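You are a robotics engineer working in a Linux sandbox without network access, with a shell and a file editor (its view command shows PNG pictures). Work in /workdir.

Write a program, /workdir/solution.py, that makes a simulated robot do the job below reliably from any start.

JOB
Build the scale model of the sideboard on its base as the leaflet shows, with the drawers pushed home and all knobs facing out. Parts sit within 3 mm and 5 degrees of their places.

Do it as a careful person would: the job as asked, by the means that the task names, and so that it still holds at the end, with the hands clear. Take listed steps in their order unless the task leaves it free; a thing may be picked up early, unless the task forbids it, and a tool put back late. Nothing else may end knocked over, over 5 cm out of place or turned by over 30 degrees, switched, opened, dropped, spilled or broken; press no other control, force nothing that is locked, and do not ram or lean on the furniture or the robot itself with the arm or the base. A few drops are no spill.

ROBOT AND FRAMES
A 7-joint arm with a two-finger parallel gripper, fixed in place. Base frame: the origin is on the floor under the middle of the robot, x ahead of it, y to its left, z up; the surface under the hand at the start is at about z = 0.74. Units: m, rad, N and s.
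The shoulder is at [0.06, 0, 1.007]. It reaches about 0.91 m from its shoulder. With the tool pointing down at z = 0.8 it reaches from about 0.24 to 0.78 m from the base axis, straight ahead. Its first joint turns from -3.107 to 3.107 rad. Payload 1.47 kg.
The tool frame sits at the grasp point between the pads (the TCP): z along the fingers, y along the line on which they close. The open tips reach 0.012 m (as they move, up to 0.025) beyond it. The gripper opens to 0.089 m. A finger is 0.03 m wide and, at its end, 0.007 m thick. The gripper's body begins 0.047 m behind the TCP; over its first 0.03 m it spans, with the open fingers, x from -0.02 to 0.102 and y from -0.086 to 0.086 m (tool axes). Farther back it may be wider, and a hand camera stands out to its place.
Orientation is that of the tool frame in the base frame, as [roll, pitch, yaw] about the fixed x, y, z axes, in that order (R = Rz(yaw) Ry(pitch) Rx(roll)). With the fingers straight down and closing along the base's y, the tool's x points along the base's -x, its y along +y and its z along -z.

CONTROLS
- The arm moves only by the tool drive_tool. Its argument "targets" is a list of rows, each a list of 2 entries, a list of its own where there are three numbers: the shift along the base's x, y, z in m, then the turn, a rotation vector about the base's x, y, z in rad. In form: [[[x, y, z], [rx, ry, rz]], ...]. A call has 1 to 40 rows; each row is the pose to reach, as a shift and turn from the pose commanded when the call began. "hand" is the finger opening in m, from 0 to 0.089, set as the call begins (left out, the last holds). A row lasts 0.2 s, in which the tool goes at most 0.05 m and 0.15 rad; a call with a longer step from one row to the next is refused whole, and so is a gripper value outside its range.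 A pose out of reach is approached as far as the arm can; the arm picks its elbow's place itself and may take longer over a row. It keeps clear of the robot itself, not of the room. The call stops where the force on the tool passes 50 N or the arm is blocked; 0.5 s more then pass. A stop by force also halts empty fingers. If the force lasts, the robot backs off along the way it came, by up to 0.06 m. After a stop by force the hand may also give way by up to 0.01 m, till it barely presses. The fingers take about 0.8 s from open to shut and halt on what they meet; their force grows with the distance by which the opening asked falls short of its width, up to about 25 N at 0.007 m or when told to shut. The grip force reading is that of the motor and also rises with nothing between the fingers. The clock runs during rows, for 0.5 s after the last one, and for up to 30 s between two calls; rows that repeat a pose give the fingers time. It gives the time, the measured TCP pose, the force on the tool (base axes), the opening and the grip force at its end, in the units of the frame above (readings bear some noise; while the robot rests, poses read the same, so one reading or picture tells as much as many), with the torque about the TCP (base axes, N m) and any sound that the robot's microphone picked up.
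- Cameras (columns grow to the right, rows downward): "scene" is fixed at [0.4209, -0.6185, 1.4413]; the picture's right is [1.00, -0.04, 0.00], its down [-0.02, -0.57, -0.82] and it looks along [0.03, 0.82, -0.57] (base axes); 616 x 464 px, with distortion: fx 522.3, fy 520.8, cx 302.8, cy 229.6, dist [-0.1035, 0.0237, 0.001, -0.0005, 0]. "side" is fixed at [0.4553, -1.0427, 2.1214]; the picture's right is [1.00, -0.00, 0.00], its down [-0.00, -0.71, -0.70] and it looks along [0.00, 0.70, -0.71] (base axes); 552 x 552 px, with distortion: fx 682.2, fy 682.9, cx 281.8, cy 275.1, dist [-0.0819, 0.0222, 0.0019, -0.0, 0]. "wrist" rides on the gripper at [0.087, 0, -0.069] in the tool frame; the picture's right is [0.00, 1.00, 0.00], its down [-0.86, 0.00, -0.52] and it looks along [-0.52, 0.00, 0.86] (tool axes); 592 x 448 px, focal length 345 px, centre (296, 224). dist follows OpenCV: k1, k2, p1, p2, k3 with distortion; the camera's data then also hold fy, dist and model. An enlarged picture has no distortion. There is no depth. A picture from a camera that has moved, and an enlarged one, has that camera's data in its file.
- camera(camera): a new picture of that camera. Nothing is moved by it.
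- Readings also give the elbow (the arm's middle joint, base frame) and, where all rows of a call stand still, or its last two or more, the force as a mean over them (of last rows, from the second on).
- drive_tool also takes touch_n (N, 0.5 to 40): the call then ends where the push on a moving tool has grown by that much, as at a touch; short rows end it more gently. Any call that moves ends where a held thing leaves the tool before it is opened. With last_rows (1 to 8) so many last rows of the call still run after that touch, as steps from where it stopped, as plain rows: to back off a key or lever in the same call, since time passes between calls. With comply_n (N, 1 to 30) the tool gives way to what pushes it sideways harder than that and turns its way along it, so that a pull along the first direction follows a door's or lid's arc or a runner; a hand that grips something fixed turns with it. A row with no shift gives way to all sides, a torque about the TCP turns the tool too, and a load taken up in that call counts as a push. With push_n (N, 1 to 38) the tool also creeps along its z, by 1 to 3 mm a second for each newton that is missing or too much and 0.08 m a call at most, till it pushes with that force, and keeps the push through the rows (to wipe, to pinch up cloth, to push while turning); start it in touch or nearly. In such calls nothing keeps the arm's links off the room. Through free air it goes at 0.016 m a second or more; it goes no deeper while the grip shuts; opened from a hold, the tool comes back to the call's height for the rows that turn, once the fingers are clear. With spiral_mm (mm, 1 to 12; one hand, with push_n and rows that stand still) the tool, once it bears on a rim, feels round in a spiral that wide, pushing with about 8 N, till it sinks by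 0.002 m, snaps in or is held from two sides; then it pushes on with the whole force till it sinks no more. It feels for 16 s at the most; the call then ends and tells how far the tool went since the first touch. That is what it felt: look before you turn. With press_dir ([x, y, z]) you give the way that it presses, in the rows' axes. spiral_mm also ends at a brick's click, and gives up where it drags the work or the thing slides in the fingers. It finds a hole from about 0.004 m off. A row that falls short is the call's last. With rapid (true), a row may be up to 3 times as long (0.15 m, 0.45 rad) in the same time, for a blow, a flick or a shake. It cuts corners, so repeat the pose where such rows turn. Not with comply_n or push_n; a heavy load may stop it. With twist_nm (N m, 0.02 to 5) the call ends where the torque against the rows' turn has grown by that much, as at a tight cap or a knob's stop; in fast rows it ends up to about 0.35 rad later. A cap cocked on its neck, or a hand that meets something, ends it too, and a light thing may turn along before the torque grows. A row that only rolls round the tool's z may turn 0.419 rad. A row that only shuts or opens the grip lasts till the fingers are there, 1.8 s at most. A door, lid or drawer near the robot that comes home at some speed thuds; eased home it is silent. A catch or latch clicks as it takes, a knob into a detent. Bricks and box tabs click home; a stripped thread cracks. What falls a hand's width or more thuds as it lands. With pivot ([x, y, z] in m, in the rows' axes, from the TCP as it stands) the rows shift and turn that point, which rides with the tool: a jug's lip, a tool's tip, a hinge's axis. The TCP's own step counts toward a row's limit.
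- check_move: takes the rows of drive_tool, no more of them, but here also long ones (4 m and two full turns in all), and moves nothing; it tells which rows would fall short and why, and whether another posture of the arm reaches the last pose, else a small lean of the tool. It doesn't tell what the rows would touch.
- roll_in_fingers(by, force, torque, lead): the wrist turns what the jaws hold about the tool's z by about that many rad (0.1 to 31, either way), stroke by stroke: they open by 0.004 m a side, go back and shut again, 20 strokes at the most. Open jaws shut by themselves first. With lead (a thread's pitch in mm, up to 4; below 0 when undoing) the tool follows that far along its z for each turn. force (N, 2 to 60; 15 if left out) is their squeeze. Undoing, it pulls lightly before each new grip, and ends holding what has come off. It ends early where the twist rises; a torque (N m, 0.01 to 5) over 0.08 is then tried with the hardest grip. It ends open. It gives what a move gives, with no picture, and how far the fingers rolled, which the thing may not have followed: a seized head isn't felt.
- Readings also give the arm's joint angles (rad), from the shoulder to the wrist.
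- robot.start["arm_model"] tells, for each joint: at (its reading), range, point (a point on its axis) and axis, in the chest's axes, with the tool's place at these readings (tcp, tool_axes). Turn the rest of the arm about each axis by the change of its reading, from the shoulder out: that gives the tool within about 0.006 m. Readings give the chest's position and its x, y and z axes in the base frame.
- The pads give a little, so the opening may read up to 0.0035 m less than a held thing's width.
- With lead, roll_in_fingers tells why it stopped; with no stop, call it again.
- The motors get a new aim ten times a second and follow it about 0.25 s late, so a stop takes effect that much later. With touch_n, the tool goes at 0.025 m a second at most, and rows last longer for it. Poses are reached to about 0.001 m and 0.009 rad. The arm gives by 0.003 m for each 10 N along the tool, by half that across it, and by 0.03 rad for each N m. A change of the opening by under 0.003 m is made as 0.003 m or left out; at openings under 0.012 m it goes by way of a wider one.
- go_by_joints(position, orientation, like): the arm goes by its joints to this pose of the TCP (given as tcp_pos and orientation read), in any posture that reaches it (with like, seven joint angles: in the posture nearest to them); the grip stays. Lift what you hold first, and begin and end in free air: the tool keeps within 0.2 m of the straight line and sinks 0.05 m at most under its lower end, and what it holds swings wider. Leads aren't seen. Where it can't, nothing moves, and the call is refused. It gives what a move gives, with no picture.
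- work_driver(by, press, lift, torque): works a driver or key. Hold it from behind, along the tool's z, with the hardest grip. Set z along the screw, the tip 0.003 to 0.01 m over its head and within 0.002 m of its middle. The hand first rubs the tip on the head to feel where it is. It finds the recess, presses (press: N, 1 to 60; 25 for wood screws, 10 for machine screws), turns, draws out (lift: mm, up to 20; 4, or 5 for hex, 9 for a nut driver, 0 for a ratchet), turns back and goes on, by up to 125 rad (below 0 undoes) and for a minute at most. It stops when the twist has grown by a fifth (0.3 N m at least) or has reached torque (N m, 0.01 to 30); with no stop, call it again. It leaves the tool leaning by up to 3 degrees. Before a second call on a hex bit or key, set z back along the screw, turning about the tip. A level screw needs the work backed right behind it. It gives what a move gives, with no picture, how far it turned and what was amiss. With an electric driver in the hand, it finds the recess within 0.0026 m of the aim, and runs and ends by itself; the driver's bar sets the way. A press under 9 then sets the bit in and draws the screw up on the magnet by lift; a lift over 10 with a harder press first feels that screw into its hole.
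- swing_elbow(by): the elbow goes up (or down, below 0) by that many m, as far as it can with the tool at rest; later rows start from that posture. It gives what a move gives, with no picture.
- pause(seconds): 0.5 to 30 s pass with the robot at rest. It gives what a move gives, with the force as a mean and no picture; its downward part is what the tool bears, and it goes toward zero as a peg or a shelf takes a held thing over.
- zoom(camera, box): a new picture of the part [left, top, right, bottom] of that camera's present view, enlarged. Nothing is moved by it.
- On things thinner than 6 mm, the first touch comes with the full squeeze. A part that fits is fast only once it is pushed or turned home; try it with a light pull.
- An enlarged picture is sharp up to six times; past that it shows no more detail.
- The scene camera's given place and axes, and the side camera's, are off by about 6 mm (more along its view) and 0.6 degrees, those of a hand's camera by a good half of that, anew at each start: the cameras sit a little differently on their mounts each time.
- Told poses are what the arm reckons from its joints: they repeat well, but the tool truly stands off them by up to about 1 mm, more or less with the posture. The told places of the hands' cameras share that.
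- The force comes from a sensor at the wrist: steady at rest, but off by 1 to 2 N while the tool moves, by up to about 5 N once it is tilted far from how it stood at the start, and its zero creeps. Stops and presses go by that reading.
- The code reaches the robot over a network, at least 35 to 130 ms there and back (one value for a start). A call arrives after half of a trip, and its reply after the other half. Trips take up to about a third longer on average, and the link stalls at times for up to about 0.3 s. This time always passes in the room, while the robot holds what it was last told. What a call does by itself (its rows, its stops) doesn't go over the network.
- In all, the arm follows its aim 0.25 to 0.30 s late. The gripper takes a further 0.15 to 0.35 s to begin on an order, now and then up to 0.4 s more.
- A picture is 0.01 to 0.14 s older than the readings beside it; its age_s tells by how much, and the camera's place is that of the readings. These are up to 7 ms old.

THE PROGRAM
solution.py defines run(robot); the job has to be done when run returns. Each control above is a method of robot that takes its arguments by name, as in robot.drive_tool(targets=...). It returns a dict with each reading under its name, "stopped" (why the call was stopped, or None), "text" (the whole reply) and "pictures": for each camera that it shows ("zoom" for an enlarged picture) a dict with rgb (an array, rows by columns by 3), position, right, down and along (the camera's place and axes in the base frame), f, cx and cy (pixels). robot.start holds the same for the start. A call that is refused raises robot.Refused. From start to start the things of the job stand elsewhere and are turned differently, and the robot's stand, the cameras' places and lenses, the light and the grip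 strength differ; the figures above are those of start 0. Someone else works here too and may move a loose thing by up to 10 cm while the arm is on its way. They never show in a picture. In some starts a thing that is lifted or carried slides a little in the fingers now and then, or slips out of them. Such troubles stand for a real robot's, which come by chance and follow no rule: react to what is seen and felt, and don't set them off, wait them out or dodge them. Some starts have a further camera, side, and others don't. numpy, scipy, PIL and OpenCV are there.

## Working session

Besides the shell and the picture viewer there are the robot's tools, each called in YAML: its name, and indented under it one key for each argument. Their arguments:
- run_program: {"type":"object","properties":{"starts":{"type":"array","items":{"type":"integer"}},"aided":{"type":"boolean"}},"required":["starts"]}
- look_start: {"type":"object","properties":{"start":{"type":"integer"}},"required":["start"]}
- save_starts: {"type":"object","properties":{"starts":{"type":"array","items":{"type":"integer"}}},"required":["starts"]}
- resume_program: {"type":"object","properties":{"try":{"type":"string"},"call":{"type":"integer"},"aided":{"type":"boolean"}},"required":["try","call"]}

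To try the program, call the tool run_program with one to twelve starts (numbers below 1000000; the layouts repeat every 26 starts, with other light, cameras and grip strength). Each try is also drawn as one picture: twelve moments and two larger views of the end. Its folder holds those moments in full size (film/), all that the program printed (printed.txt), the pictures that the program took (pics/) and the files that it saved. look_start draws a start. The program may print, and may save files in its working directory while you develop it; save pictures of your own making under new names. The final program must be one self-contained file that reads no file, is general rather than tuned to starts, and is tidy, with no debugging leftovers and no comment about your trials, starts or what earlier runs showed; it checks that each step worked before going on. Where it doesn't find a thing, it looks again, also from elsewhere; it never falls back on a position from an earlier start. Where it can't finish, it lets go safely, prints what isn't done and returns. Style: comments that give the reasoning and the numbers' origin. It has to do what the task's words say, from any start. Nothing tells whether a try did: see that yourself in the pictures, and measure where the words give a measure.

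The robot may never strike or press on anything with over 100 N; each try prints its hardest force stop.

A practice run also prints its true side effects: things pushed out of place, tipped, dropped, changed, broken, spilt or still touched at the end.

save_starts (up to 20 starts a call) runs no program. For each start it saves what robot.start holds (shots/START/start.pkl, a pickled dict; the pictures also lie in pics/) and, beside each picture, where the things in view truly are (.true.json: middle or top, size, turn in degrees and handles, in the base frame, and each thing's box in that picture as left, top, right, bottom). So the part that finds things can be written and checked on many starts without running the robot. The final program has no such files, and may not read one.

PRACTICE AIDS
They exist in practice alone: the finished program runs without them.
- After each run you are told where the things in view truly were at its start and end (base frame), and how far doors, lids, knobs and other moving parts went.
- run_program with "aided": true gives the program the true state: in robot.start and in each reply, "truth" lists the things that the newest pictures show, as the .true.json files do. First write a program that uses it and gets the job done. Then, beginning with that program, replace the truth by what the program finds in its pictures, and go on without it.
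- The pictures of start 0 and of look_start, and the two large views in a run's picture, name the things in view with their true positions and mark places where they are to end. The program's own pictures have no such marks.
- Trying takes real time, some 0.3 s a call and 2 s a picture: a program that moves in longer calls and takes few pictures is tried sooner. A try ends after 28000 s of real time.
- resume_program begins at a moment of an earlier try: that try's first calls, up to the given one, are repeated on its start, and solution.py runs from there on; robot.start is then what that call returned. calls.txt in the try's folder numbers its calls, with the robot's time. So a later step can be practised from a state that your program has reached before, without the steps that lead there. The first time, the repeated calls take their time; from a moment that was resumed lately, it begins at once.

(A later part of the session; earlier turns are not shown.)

```bash
cd /workdir && wc -l src/*.py && cat build.sh && cat dev/hook.py
```

```text
  234 src/a_geom.py
  283 src/b_vision.py
  255 src/c_arm.py
  125 src/d_kit.py
  170 src/e_bench.py
  219 src/f_job.py
 1286 total
#!/bin/bash
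cd /workdir
python3 - "$@" <<'PY'
import glob,sys
parts=[open(f).read().strip('\n') for f in sorted(glob.glob('src/*.py'))]
parts+=[open(f).read() for f in sys.argv[1:]]
open('solution.py','w').write('\n\n\n'.join(parts)+'\n')
PY
python3 -c "import solution"
# ---- dev hook
import pickle as _pickle, sys as _sys, traceback as _tb, time as _time
_LOG=open('log.txt','w'); _N=[0]; _REC=[]; _DEPTH=[0]; _T=[0.0]
_print=print
def print(*a):
    _print(*a,file=_LOG); _LOG.flush()
def _ps(F):
    return '(%.1f %.1f %.1f | %.1f %.1f %.1f)'%(*F[:3,3],*np.degrees(turn_of(F)))
def _name(shape):
    for k,v in globals().items():
        if v is shape or getattr(v,'shape',None) is shape or getattr(v,'full',None) is shape: return k
    return 'guide'
def _wrap(fn):
    def inner(views,shape,start,*a,**k):
        _DEPTH[0]+=1
        try: fit=fn(views,shape,start,*a,**k)
        finally: _DEPTH[0]-=1
        caller=_sys._getframe(1).f_code.co_name
        if _DEPTH[0]==0 and caller not in ('detect','fit_from','<genexpr>'):
            print('    #%d %s %s %s pics %s score %.2f shown %d d=%s'%(len(_REC),caller,fn.__name__,_name(shape),[v.number for v in views][-3:],fit.score,fit.shown,_ps(inverse(start)@fit.frame)))
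            _REC.append(dict(caller=caller,fn=fn.__name__,views=[v.number for v in views],shape=_name(shape),start=start,args=[_plain(x) for x in a],kw={n:_plain(x) for n,x in k.items()},frame=fit.frame,lens=views[0].lens.offset.copy(),guide=_plain(shape) if _name(shape)=='guide' else None))
        return fit
    return inner
def _plain(x):
    if isinstance(x,Solids): return ('Solids',x.axes,x.centres,x.halves)
    if isinstance(x,Shape): return ('Shape',_plain(x.solids),*[getattr(x,n).astype(np.float32) for n in ('points','tangents','normals','chamfers','weights')])
    return x
refine=_wrap(refine); locate=_wrap(locate)
_VIEWS=[]; _vinit=View.__init__
def _init(self,picture,lens,opening):
    _vinit(self,picture,lens,opening); self.number=len(_VIEWS)
    _VIEWS.append(dict(png=cv2.imencode('.jpg',picture['rgb'],[1,97,cv2.IMWRITE_JPEG_SAMPLING_FACTOR,cv2.IMWRITE_JPEG_SAMPLING_FACTOR_444])[1],told=self.told,f=self.focal,c=self.centre,opening=opening))
View.__init__=_init
class _Robot:
    def __init__(s,r): s.r=r; s.start=r.start; s.Refused=r.Refused; s.n=0
    def __getattr__(s,name):
        f=getattr(s.r,name)
        def call(**k):
            rep=f(**k); s.n+=1; _T[0]=rep.get('time_s',_T[0])
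            if rep.get('stopped'): print('      call %d t=%.0f %s stopped: %s F=%s w=%.1f'%(s.n,_T[0],name,rep['stopped'][:150],rep.get('contact_force'),1000*rep.get('gripper_width',0)))
            extra=[l for l in rep.get('text','').split('\n') if any(w in l.lower() for w in ('sound','heard','short','thud','click'))]
            if extra and not rep.get('stopped'): print('      call %d t=%.0f text: %s'%(s.n,_T[0],' | '.join(extra)[:200]))
            return rep
        return call
def _trace(cls,name,show):
    f=getattr(cls,name)
    def inner(self,*a,**k):
        print('%s call %d t=%.0f cpu=%.0f: %s'%(name,_R[0].n,_T[0],_time.process_time(),show(self,*a)))
        return f(self,*a,**k)
    setattr(cls,name,inner)
_R=[None]
_trace(Builder,'pick',lambda s,p,g:'%s at %s cost %.2f tool %s'%(p.kind.name,_ps(p.frame),g.cost,np.round(s.arm.joints.polar(p.frame@g.tool))))
_trace(Builder,'put',lambda s,p,g:'%s w=%.1f q=%s'%(_ps(inverse(s.bench.base.frame)@g),s.arm.opening,s.arm.angles.round(1)))
_trace(Builder,'fill',lambda s,p:'===== %s lens %s'%(p.kind.name,_ps(s.arm.lens.offset)))
_run=run
def run(robot):
    _R[0]=_Robot(robot)
    try: _run(_R[0])
    except Exception:
        t=_tb.format_exc(); print(t); _print(t[-400:])
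    finally:
        _pickle.dump(dict(views=_VIEWS,rec=_REC),open('rec.pkl','wb'))
        _print('end t=%.0f cpu=%.0f'%(_T[0],_time.process_time()))
```

```bash
cd /workdir && cat src/a_geom.py src/b_vision.py
```

```text
"""Builds the scale model of the sideboard as its leaflet shows.

Every part is known as a set of boxes. A part is located by laying the edges of those boxes
over the edges in the hand camera's pictures: where it lies, again just before the fingers
close, in the hand over its place, and once more when it has been let go. The same boxes keep
the hand clear of everything on the bench. Parts go in by touch, and the depth that they reach
tells whether they are seated.

Lengths are in mm and poses are 4 x 4 matrices; metres appear only in the calls to the robot.
The model's frame stands on the middle of its base: x to the right as seen from the front,
y to the back, z up. The front is the side that faces the robot, as the leaflet does.
"""
import itertools

import cv2
import numpy as np
from scipy.spatial.transform import Rotation

TABLE = 740.0
X, Y, Z = np.eye(3)


class Trouble(Exception):
    """A step did not work out; the message says which and how."""


# ---------------------------------------------------------------------------- poses

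def pose(shift=(0, 0, 0), turn=(0, 0, 0)):
    """A pose from a shift and a rotation vector."""
    result = np.eye(4)
    result[:3, :3] = Rotation.from_rotvec(turn).as_matrix()
    result[:3, 3] = shift
    return result


def spin(axis, degrees):
    return pose(turn=np.radians(degrees) * np.asarray(axis, float))


def inverse(frame):
    return np.linalg.inv(frame)


def apply(frame, points):
    return np.asarray(points, float) @ frame[:3, :3].T + frame[:3, 3]


def shifted(frame, shift):
    """The pose moved along the robot's axes."""
    return pose(shift) @ frame


def turn_of(frame):
    return Rotation.from_matrix(frame[:3, :3]).as_rotvec()


def angle_between(first, second):
    return np.degrees(np.linalg.norm(turn_of(first @ inverse(second))))


def distance(first, second):
    return np.linalg.norm(first[:3, 3] - second[:3, 3])


def heading(vector):
    return np.degrees(np.arctan2(vector[1], vector[0]))


def wrapped(degrees):
    return (degrees + 180.0) % 360.0 - 180.0


# ---------------------------------------------------------------------------- shapes

def block(x, y, z, chamfer=0.2, upright_chamfer=None):
    """A box; each extent is a width about zero or a pair of limits.

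    Edges that are not chamfered are rounded by about 0.2 mm. A chamfer of None marks a box
    that only stands in for a round thing and has no edges to look for.
    """
    limits = np.array([sorted(e) if np.ndim(e) else (-e / 2, e / 2) for e in (x, y, z)], float)
    return limits[:, 0], limits[:, 1], chamfer, chamfer if upright_chamfer is None else upright_chamfer


class Solids:
    """Boxes somewhere in the room, as things that hide others or stand in the way."""

    def __init__(self, axes=(), centres=(), halves=()):
        self.axes = np.reshape(axes, (-1, 3, 3))
        self.centres = np.reshape(centres, (-1, 3))
        self.halves = np.reshape(halves, (-1, 3))

    @classmethod
    def of(cls, blocks):
        low, high = (np.array([b[k] for b in blocks]) for k in (0, 1))
        return cls([np.eye(3)] * len(low), (low + high) / 2, (high - low) / 2)

    def __add__(self, other):
        return Solids(np.r_[self.axes, other.axes], np.r_[self.centres, other.centres],
                      np.r_[self.halves, other.halves])

    def at(self, frame):
        return Solids(frame[:3, :3] @ self.axes, apply(frame, self.centres), self.halves)

    def grown(self, margin):
        return Solids(self.axes, self.centres, self.halves + margin)

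    def corners(self):
        signs = np.array(list(itertools.product((-1, 1), repeat=3)))
        return self.centres[:, None] + np.einsum("mij,mkj->mki", self.axes, self.halves[:, None] * signs)

    def span(self, direction):
        """The least and the greatest coordinate along a direction."""
        along = self.corners() @ direction
        return along.min(), along.max()

    def local(self, points):
        """The points in the frame of each box, by box and point."""
        return (points[None] - self.centres[:, None]) @ self.axes

    def contain(self, points):
        return (np.abs(self.local(points)) <= self.halves[:, None]).all(2).any(0)

    def hide(self, points, eyes):
        """For each point, whether a box cuts the line from it to the eye."""
        start = self.local(points)
        way = self.local(np.atleast_2d(eyes)) - start
        way[np.abs(way) < 1e-9] = 1e-9
        first, second = ((s * self.halves[:, None] - start) / way for s in (-1, 1))
        enter, leave = np.minimum(first, second).max(2), np.maximum(first, second).min(2)
        return ((enter < leave) & (leave > 0) & (enter < 1)).any(0)

    def gap(self, other, enough=60.0):
        """The least gap between the two sets, from their separating axes; below 0 they overlap."""
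        between = other.centres[None] - self.centres[:, None]
        radii = np.linalg.norm(self.halves, axis=1)[:, None] + np.linalg.norm(other.halves, axis=1)
        i, j = np.nonzero(np.linalg.norm(between, axis=2) - radii < enough)
        if not len(i):
            return enough
        mine, theirs = self.axes[i].transpose(0, 2, 1), other.axes[j].transpose(0, 2, 1)
        crossed = np.cross(mine[:, :, None], theirs[:, None]).reshape(-1, 9, 3)
        length = np.linalg.norm(crossed, axis=2, keepdims=True)
        crossed = np.where(length > 1e-3, crossed / np.maximum(length, 1e-3), mine[:, :1])
        axes = np.concatenate([mine, theirs, crossed], axis=1)
        apart = (np.abs(axes @ between[i, j, :, None]) - np.abs(axes @ self.axes[i]) @ self.halves[i, :, None]
                 - np.abs(axes @ other.axes[j]) @ other.halves[j, :, None])
        return min(enough, apart.max(1).min())


class Shape:
    """A rigid thing made of boxes, with points spread along its outer edges.

    Holes are sunk into it and marks are painted on it; both only add edges.
    """

    def __init__(self, blocks, holes=(), marks=(), spacing=3.0):
        self.solids = Solids.of(blocks)
        filled, hollow = Solids.of([*blocks, *marks]), Solids.of(holes)
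        quadrants = np.array(list(itertools.product((-1, 1), repeat=2)))
        found = {}
        for low, high, *chamfers in [*blocks, *holes, *marks]:
            for axis in range(3 if chamfers[0] is not None else 0):
                across = np.delete(np.eye(3), axis, axis=0)
                length, chamfer = high[axis] - low[axis], chamfers[axis == 2]
                count = max(2, round(length / spacing))
                for quadrant in quadrants if length > 0.5 else ():
                    points = np.tile(np.where(quadrant @ across > 0, high, low), (count, 1))
                    points[:, axis] = low[axis] + chamfer + (length - 2 * chamfer) * (np.arange(count) + 0.5) / count
                    # An outer edge has wood in just one of the four quadrants round it.
                    probes = points + 0.1 * (quadrants @ across)[:, None]
                    wood = np.array([filled.contain(p) & ~hollow.contain(p) for p in probes])
                    for k in np.flatnonzero(wood.sum(0) == 1):
                        normals = -quadrants[wood[:, k].argmax()][:, None] * across
                        found[tuple(points[k].round(1))] = (points[k], np.eye(3)[axis], normals, chamfer, length)
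        self.points, self.tangents, self.normals, self.chamfers, lengths = map(np.array, zip(*found.values()))
        # Short edges fix what long ones leave free, so they must not be outvoted.
        self.weights = np.minimum(1.0, np.sqrt(12.0 / lengths))

    @classmethod
    def joined(cls, members):
        """Several shapes, each with its pose, to be fitted as one."""
        whole = cls.__new__(cls)
        whole.solids = sum((shape.solids.at(frame) for shape, frame in members), Solids())
        whole.points = np.concatenate([apply(frame, shape.points) for shape, frame in members])
        whole.tangents = np.concatenate([shape.tangents @ frame[:3, :3].T for shape, frame in members])
        whole.normals = np.concatenate([shape.normals @ frame[:3, :3].T for shape, frame in members])
        whole.chamfers = np.concatenate([shape.chamfers for shape, _ in members])
        whole.weights = np.concatenate([shape.weights for shape, _ in members])
        return whole


class Thing:
    """A shape at a pose in the robot's frame."""

    def __init__(self, shape, frame):
        self.shape, self.frame = shape, frame

    def solids(self):
        return self.shape.solids.at(self.frame)


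def solids_of(things):
    return sum((thing.solids() for thing in things), Solids())


# ---------------------------------------------------------------------------- the hand

# The camera's nominal mount in the tool frame: columns are its right, down and along.
MOUNT = pose((86.7, 0, -69.3), (0, -np.arcsin(0.517), 0)) @ spin(Z, 90)


def tip_reach(opening):
    """How far the tips lie beyond the TCP: the fingers swing on 55 mm links (fitted by touch)."""
    return np.sqrt(55.0 ** 2 - (opening / 2 - 10) ** 2) - 30.0


def fingers(opening):
    """Pads, their backing, knuckles and links in the tool frame, from pictures of the hand."""
    tip, blocks = tip_reach(opening), []
    for side in (-1, 1):
        for width, thickness, near, far in ((30, 7, 0, 38), (17, 13, 7, 50), (26, 20, 36, 55), (24, 45, 50, 110)):
            blocks.append(block(width, (side * opening / 2, side * (opening / 2 + thickness)), (tip - far, tip - near)))
    return Solids.of(blocks)


# Palm, gripper with wrist, and the camera on its bracket.
HAND_BODY = Solids.of([block(46, 90, (-85, -47)), block((-60, 45), 100, (-290, -85)), block((45, 112), 50, (-140, -47))])


def hand(opening):
    return fingers(opening) + HAND_BODY


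# ---------------------------------------------------------------------------- pictures

def edge_field(image):
    """Edge direction (as a doubled angle) times a strength that saturates at 1.

    Gradients count relative to the brightness, so that shade and exposure matter little. Steps
    under about 3 % a pixel, such as wood grain and noise, stay weak.
    """
    image = cv2.GaussianBlur(image, (0, 0), 0.7)
    scale = 8 * (image.mean(2, keepdims=True) + 40)
    gx, gy = cv2.Sobel(image, cv2.CV_32F, 1, 0) / scale, cv2.Sobel(image, cv2.CV_32F, 0, 1) / scale
    xx, yy, xy = (gx * gx).mean(2), (gy * gy).mean(2), (gx * gy).mean(2)
    field = np.dstack([xx - yy, 2 * xy]) / (xx + yy + 0.03 ** 2)[..., None]
    return cv2.GaussianBlur(field.astype(np.float32), (0, 0), 0.6)


def doubled(normals):
    return np.stack([normals[..., 0] ** 2 - normals[..., 1] ** 2, 2 * normals[..., 0] * normals[..., 1]], axis=-1)


def told_camera(picture):
    frame = np.eye(4)
    frame[:3, :3] = Rotation.from_matrix(np.c_[picture["right"], picture["down"], picture["along"]]).as_matrix()
    frame[:3, 3] = 1000 * np.asarray(picture["position"])
    return frame


class Lens:
    """How the camera really sits, as a correction to its told pose; shared by all views."""

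    def __init__(self):
        self.offset = np.eye(4)


class View:
    """One picture of the hand camera."""

    def __init__(self, picture, lens, opening):
        self.image = picture["rgb"].astype(np.float32)
        self.size = np.array(self.image.shape[1::-1])
        self.focal, self.centre = picture["f"], np.array([picture["cx"], picture["cy"]])
        self.told, self.lens = told_camera(picture), lens
        self.tool = self.told @ inverse(MOUNT)
        self.fingers = fingers(opening).grown(0.7).at(self.tool)

    @property
    def camera(self):
        return self.told @ self.lens.offset

    def pixels(self, seen):
        """Array coordinates of points that are given in the camera's frame."""
        return seen[..., :2] / np.maximum(seen[..., 2:], 1.0) * self.focal + self.centre - 0.5

    def shows(self, points, blockers):
        seen = apply(inverse(self.camera), points)
        pixels = self.pixels(seen)
        shown = (seen[:, 2] > 10) & (pixels > 3).all(1) & (pixels < self.size - 4).all(1)
        shown[shown] = ~(blockers + self.fingers).hide(points[shown], self.camera[:3, 3])
        return shown

    def colours(self, points):
        where = self.pixels(apply(inverse(self.camera), points)).astype(np.float32)
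        return cv2.remap(self.image, where[None], None, cv2.INTER_LINEAR)[0]

    def edges(self, shape, frame, blockers):
        """The shape's edge points that show: their places on it, normals in the picture, weights."""
        to_camera = inverse(self.camera) @ frame
        towards = inverse(to_camera)[:3, 3] - shape.points
        towards /= np.linalg.norm(towards, axis=1, keepdims=True)
        facing = np.einsum("nkj,nj->nk", shape.normals, towards)
        use = (facing.max(1) > 0.03) & (np.abs((towards * shape.tangents).sum(1)) < 0.985)
        outside = shape.points + 0.25 * shape.normals.sum(1)
        use[use] = self.shows(apply(frame, outside[use]), blockers + shape.solids.at(frame))
        normals, facing = shape.normals[use], facing[use]
        # A chamfer has two edges. The one that shows best is the outline, or else the one
        # beside the face that looks up less, since the light comes from above.
        lit = normals @ frame[2, :3]
        outline = facing.min(1) < 0
        darker = np.where(np.abs(lit[:, 0] - lit[:, 1]) > 0.3, lit.argmin(1), facing.argmin(1))
        on_face = np.where(outline, np.where(facing.sum(1) > 0, facing.argmin(1), facing.argmax(1)), darker)
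        points = shape.points[use] - shape.chamfers[use, None] * normals[np.arange(len(normals)), 1 - on_face]
        along = self.pixels(apply(to_camera, points + shape.tangents[use])) - self.pixels(apply(to_camera, points))
        along /= np.linalg.norm(along, axis=1, keepdims=True) + 1e-9
        return points, along[:, ::-1] * (1, -1), shape.weights[use]

    def crossings(self, seen, normals, reach):
        """The four strongest picture edges within reach (mm) of each point, along its normal."""
        pixels = self.pixels(seen)
        span = max(reach * self.focal / np.median(seen[:, 2]), 3.0)
        step = max(span / 12, 0.5)
        offsets = step * np.arange(-round(span / step) - 2, round(span / step) + 3)
        image = cv2.GaussianBlur(self.image, (0, 0), max(0.6, 0.7 * step))
        line = pixels[:, None] + offsets[:, None] * normals[:, None]
        sideways = max(1.5, step) * (normals[:, ::-1] * (1, -1))[:, None]
        profile = sum(cv2.remap(image, (line + k * sideways).astype(np.float32), None, cv2.INTER_LINEAR,
                                borderMode=cv2.BORDER_REPLICATE) for k in (-1, 0, 1)) / 3
        slope = np.sqrt(((profile[:, 2:] - profile[:, :-2]) ** 2).mean(2)) * max(1.0, 1 / step)
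        before, here, after = slope[:, :-2], slope[:, 1:-1], slope[:, 2:]
        strength = np.where((here > before) & (here >= after), here / (profile[:, 2:-2].mean(2) + 40), 0)
        vertex = offsets[2:-2] + step * 0.5 * (before - after) / np.minimum(before - 2 * here + after, -1e-6)
        best = np.argsort(-strength, axis=1)[:, :4]
        strength = np.take_along_axis(strength, best, 1)
        strength = np.where(strength > 0.03, strength ** 2 / (strength ** 2 + 0.08 ** 2), 0)
        return (pixels * normals).sum(1, keepdims=True) + np.take_along_axis(vertex, best, 1), strength

    def plan(self, ground, size, height):
        """The picture laid out on a level plane; ground maps the plan's pixels to the robot's x, y."""
        columns, rows = np.meshgrid(np.arange(size[0]), np.arange(size[1]))
        points = np.dstack([np.dstack([columns, rows, np.ones_like(rows)]) @ ground.T, np.full(rows.shape, height)])
        where = self.pixels(apply(inverse(self.camera), points)).astype(np.float32)
        free = np.ones(self.image.shape[:2], np.uint8)
        for corners in self.fingers.grown(3.0).corners():
            seen = apply(inverse(self.camera), corners)
            if seen[:, 2].min() > 10:
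                cv2.fillConvexPoly(free, cv2.convexHull(self.pixels(seen).astype(np.int32)), 0)
        valid = cv2.erode(cv2.remap(free, where, None, cv2.INTER_NEAREST), np.ones((5, 5)))
        return cv2.remap(self.image, where, None, cv2.INTER_LINEAR), valid


# ---------------------------------------------------------------------------- fitting shapes

class Fit:
    """A fitted pose; score is the share of the shown edges that the pictures bear out."""

    def __init__(self, frame, score=0.0, shown=0.0, pivot=np.eye(4), covariance=np.eye(6) * 1e4):
        self.frame, self.score, self.shown = frame, score, shown
        self.pivot, self.covariance = pivot, covariance

    @property
    def evidence(self):
        """Borne edges count for the fit and missed ones against it; chance bears out up to half."""
        return self.shown * (self.score - 0.55)

    def doubt(self, point, direction):
        """The standard deviation of a point of the shape along a direction in the robot's frame."""
        lever = apply(inverse(self.pivot) @ self.frame, point)
        direction = self.pivot[:3, :3].T @ direction
        row = np.r_[direction, np.cross(lever, direction)]
        return np.sqrt(row @ self.covariance @ row)


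def leeway(x, y, z, about_x, about_y, about_z):
    """Spreads of a pose in mm and degrees, as a vector in mm and radians."""
    return np.r_[x, y, z, np.radians([about_x, about_y, about_z])]


def refine(views, shape, start, spread, blockers, pivot=None, reaches=(2.0, 1.0, 0.6), calibrate=False):
    """Moves the shape until its edges lie on those in the pictures.

    spread is how far it may be from start, along and about the axes of pivot (the robot's axes
    at the shape's origin by default). With calibrate, the camera's seat is fitted as well.
    """
    pivot = pose(start[:3, 3]) if pivot is None else pivot
    seat = leeway(5, 5, 5, 0.6, 0.6, 0.6) if calibrate else np.full(6, 1e-6)
    prior = np.diag(1 / np.r_[spread, seat] ** 2)
    lens, first_seat = views[0].lens, views[0].lens.offset
    change, frame = np.zeros(12), start
    for reach in reaches:
        found = []
        for view in views:
            points, normals, weights = view.edges(shape, frame, blockers)
            if len(points) > 3:
                seen = apply(inverse(view.camera) @ frame, points)
                found.append((view, points, normals, weights, *view.crossings(seen, normals, reach)))
        if not found:
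            return Fit(start)
        for width in reach * np.array([0.6, 0.5, 0.4, 0.3, 0.25]):
            normal, right, borne, shown = prior.copy(), -prior @ change, 0.0, 0.0
            for view, points, normals, weights, places, strengths in found:
                seen = apply(inverse(view.camera) @ frame, points)
                pixel = seen[:, 2:] / view.focal
                misses = (places - (view.pixels(seen) * normals).sum(1, keepdims=True)) * pixel
                trust = strengths / (1 + (misses / np.maximum(width, 0.7 * pixel)) ** 2) ** 2
                pick = np.arange(len(points)), trust.argmax(1)
                # Errors along one edge are alike, so each point is given a generous 0.3 mm.
                weight = weights * trust[pick] / (0.3 ** 2 + pixel[:, 0] ** 2)
                slope = np.c_[normals, -(normals * seen[:, :2]).sum(1) / seen[:, 2]]
                turned = slope @ (inverse(view.camera) @ pivot)[:3, :3]
                lever = apply(inverse(pivot) @ frame, points) - change[:3]
                rows = np.c_[turned, np.cross(lever, turned), -slope, -np.cross(seen, slope)]
                normal += rows.T @ (weight[:, None] * rows)
                right += rows.T @ (weight * misses[pick])
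                hit = (np.abs(misses) < np.maximum(0.4, pixel)) * np.minimum(1.0, 2 * strengths)
                borne, shown = borne + weights @ hit.max(1), shown + weights.sum()
            change += np.linalg.solve(normal, right)
            frame = pivot @ pose(change[:3], change[3:6]) @ inverse(pivot) @ start
            if calibrate:
                lens.offset = first_seat @ pose(change[6:9], change[9:])
    return Fit(frame, borne / shown, shown, pivot, np.linalg.inv(normal)[:6, :6])


def search(views, shape, start, spans, blockers, pivot=None, step=1.0, keep=3):
    """Tries a grid of poses within spans of start (as in refine) and gives the best distinct ones."""
    pivot = pose(start[:3, 3]) if pivot is None else pivot
    to_pivot = inverse(pivot) @ start
    seen = [(view, *view.edges(shape, start, blockers)) for view in views]
    seen = [entry for entry in seen if len(entry[1]) > 3]
    if not seen:
        return []
    lever = np.linalg.norm(apply(to_pivot, np.concatenate([entry[1] for entry in seen])), axis=1)
    steps = np.r_[[step] * 3, [1.5 * step / np.percentile(lever, 85)] * 3]
    grids = [s * np.arange(-int(span / s), int(span / s) + 1) for span, s in zip(spans, steps)]
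    shifts = np.array(list(itertools.product(*grids[:3])))
    turns = np.array(list(itertools.product(*grids[3:])))
    scores = np.zeros((len(turns), len(shifts)))
    for view, *edges in seen:
        points, normals, weights = (column[::len(edges[0]) // 250 + 1] for column in edges)
        to_camera = inverse(view.camera) @ pivot
        points = apply(to_pivot, points)
        shrink = min(1.0, 1.3 / step * np.median(apply(to_camera, points)[:, 2]) / view.focal)
        field = edge_field(cv2.resize(view.image, None, fx=shrink, fy=shrink, interpolation=cv2.INTER_AREA))
        wanted = doubled(normals) * weights[:, None]
        for k, turn in enumerate(turns):
            moved = apply(to_camera @ pose(turn=turn), points) + (shifts @ to_camera[:3, :3].T)[:, None]
            where = ((view.pixels(moved) + 0.5) * shrink - 0.5).astype(np.float32)
            scores[k] += np.einsum("snk,nk->s", cv2.remap(field, where, None, cv2.INTER_LINEAR), wanted)
    best = []
    for index in np.argsort(-scores, axis=None)[:300]:
        change = np.r_[shifts[index % len(shifts)], turns[index // len(shifts)]]
        if len(best) < keep and all(np.abs((change - other) / steps).max() > 2.5 for other in best):
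            best.append(change)
    return [pivot @ pose(change[:3], change[3:]) @ to_pivot for change in best]


def locate(views, shape, start, spans, spread, blockers, pivot=None, step=1.0):
    """Search, then refine; gives the fit that the pictures bear out best."""
    guesses = search(views, shape, start, spans, blockers, pivot, step)
    fits = [refine(views, shape, guess, spread, blockers, pivot, (2 * step, 1.0, 0.6)) for guess in guesses]
    return max(fits, key=lambda fit: fit.score, default=Fit(start))


class Plan:
    """A rectangle of the bench in which shapes are looked for at any place and heading."""

    PIXEL = 2.0

    def __init__(self, views, frame, xs, ys):
        self.views, self.frame, self.fields = views, frame, {}
        self.size = (int((xs[1] - xs[0]) / self.PIXEL), int((ys[1] - ys[0]) / self.PIXEL))
        self.ground = np.c_[self.PIXEL * frame[:2, :2], apply(frame, (xs[0], ys[0], 0))[:2]]

    def field(self, height):
        """Edges at this height agree between the views; those at other heights smear out."""
        if height not in self.fields:
            plans = [view.plan(self.ground, self.size, height) for view in self.views]
            total = sum(edge_field(image) * valid[..., None] for image, valid in plans)
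            count = np.maximum(sum(valid for _, valid in plans), 1)[..., None]
            self.fields[height] = cv2.GaussianBlur((total / count).astype(np.float32), (0, 0), 0.8)
        return self.fields[height]

    def candidates(self, shape, rest, count, headings=360):
        """The likeliest poses of the shape when it rests as in rest, by the edges of its top faces."""
        points, tangents = apply(rest, shape.points), shape.tangents @ rest[:3, :3].T
        above = apply(rest, shape.points + 0.25 * shape.normals.sum(1))
        top = ((shape.normals @ rest[2, :3]).max(1) > 0.4) & (np.abs(tangents[:, 2]) < 0.2)
        top &= ~shape.solids.at(rest).hide(above, above + 500 * Z) & (points[:, 2] > TABLE + 2)
        levels = []
        while top.any() and len(levels) < 2:
            level = max((top & (np.abs(points[:, 2] - z) < 5.5) for z in np.unique(points[top, 2].round())), key=np.sum)
            if not levels or level.sum() > 0.3 * levels[0].sum():
                levels.append(level)
            top &= ~level
        radius = np.linalg.norm(points[:, :2], axis=1).max()
        half = int(radius / self.PIXEL) + 2
        best, best_heading = np.full(self.size[::-1], -1.0), np.zeros(self.size[::-1])
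        for angle in np.linspace(0, headings, int(np.radians(headings) * radius / 4.0), endpoint=False):
            turn, score = spin(Z, angle)[:2, :2], 0.0
            for level in levels:
                kernel = np.zeros((2 * half + 1, 2 * half + 1, 2), np.float32)
                cells = np.round(points[level, :2] @ turn.T / self.PIXEL).astype(int) + half
                np.add.at(kernel, (cells[:, 1], cells[:, 0]), -doubled(tangents[level, :2] @ turn.T))
                field = self.field(round(np.median(points[level, 2])))
                score = score + sum(cv2.filter2D(field[..., k], -1, kernel[..., k], borderType=cv2.BORDER_CONSTANT)
                                    for k in (0, 1))
            best_heading[score > best] = angle
            best = np.maximum(best, score)
        peaks = np.argwhere((best == cv2.dilate(best, np.ones((7, 7)))) & (best > 0))
        peaks = sorted(peaks, key=lambda peak: -best[tuple(peak)])[:count]
        offset = heading(self.frame[:3, 0])
        return [pose((*self.ground @ (column, row, 1), 0)) @ spin(Z, offset + best_heading[row, column]) @ rest
                for row, column in peaks]
```

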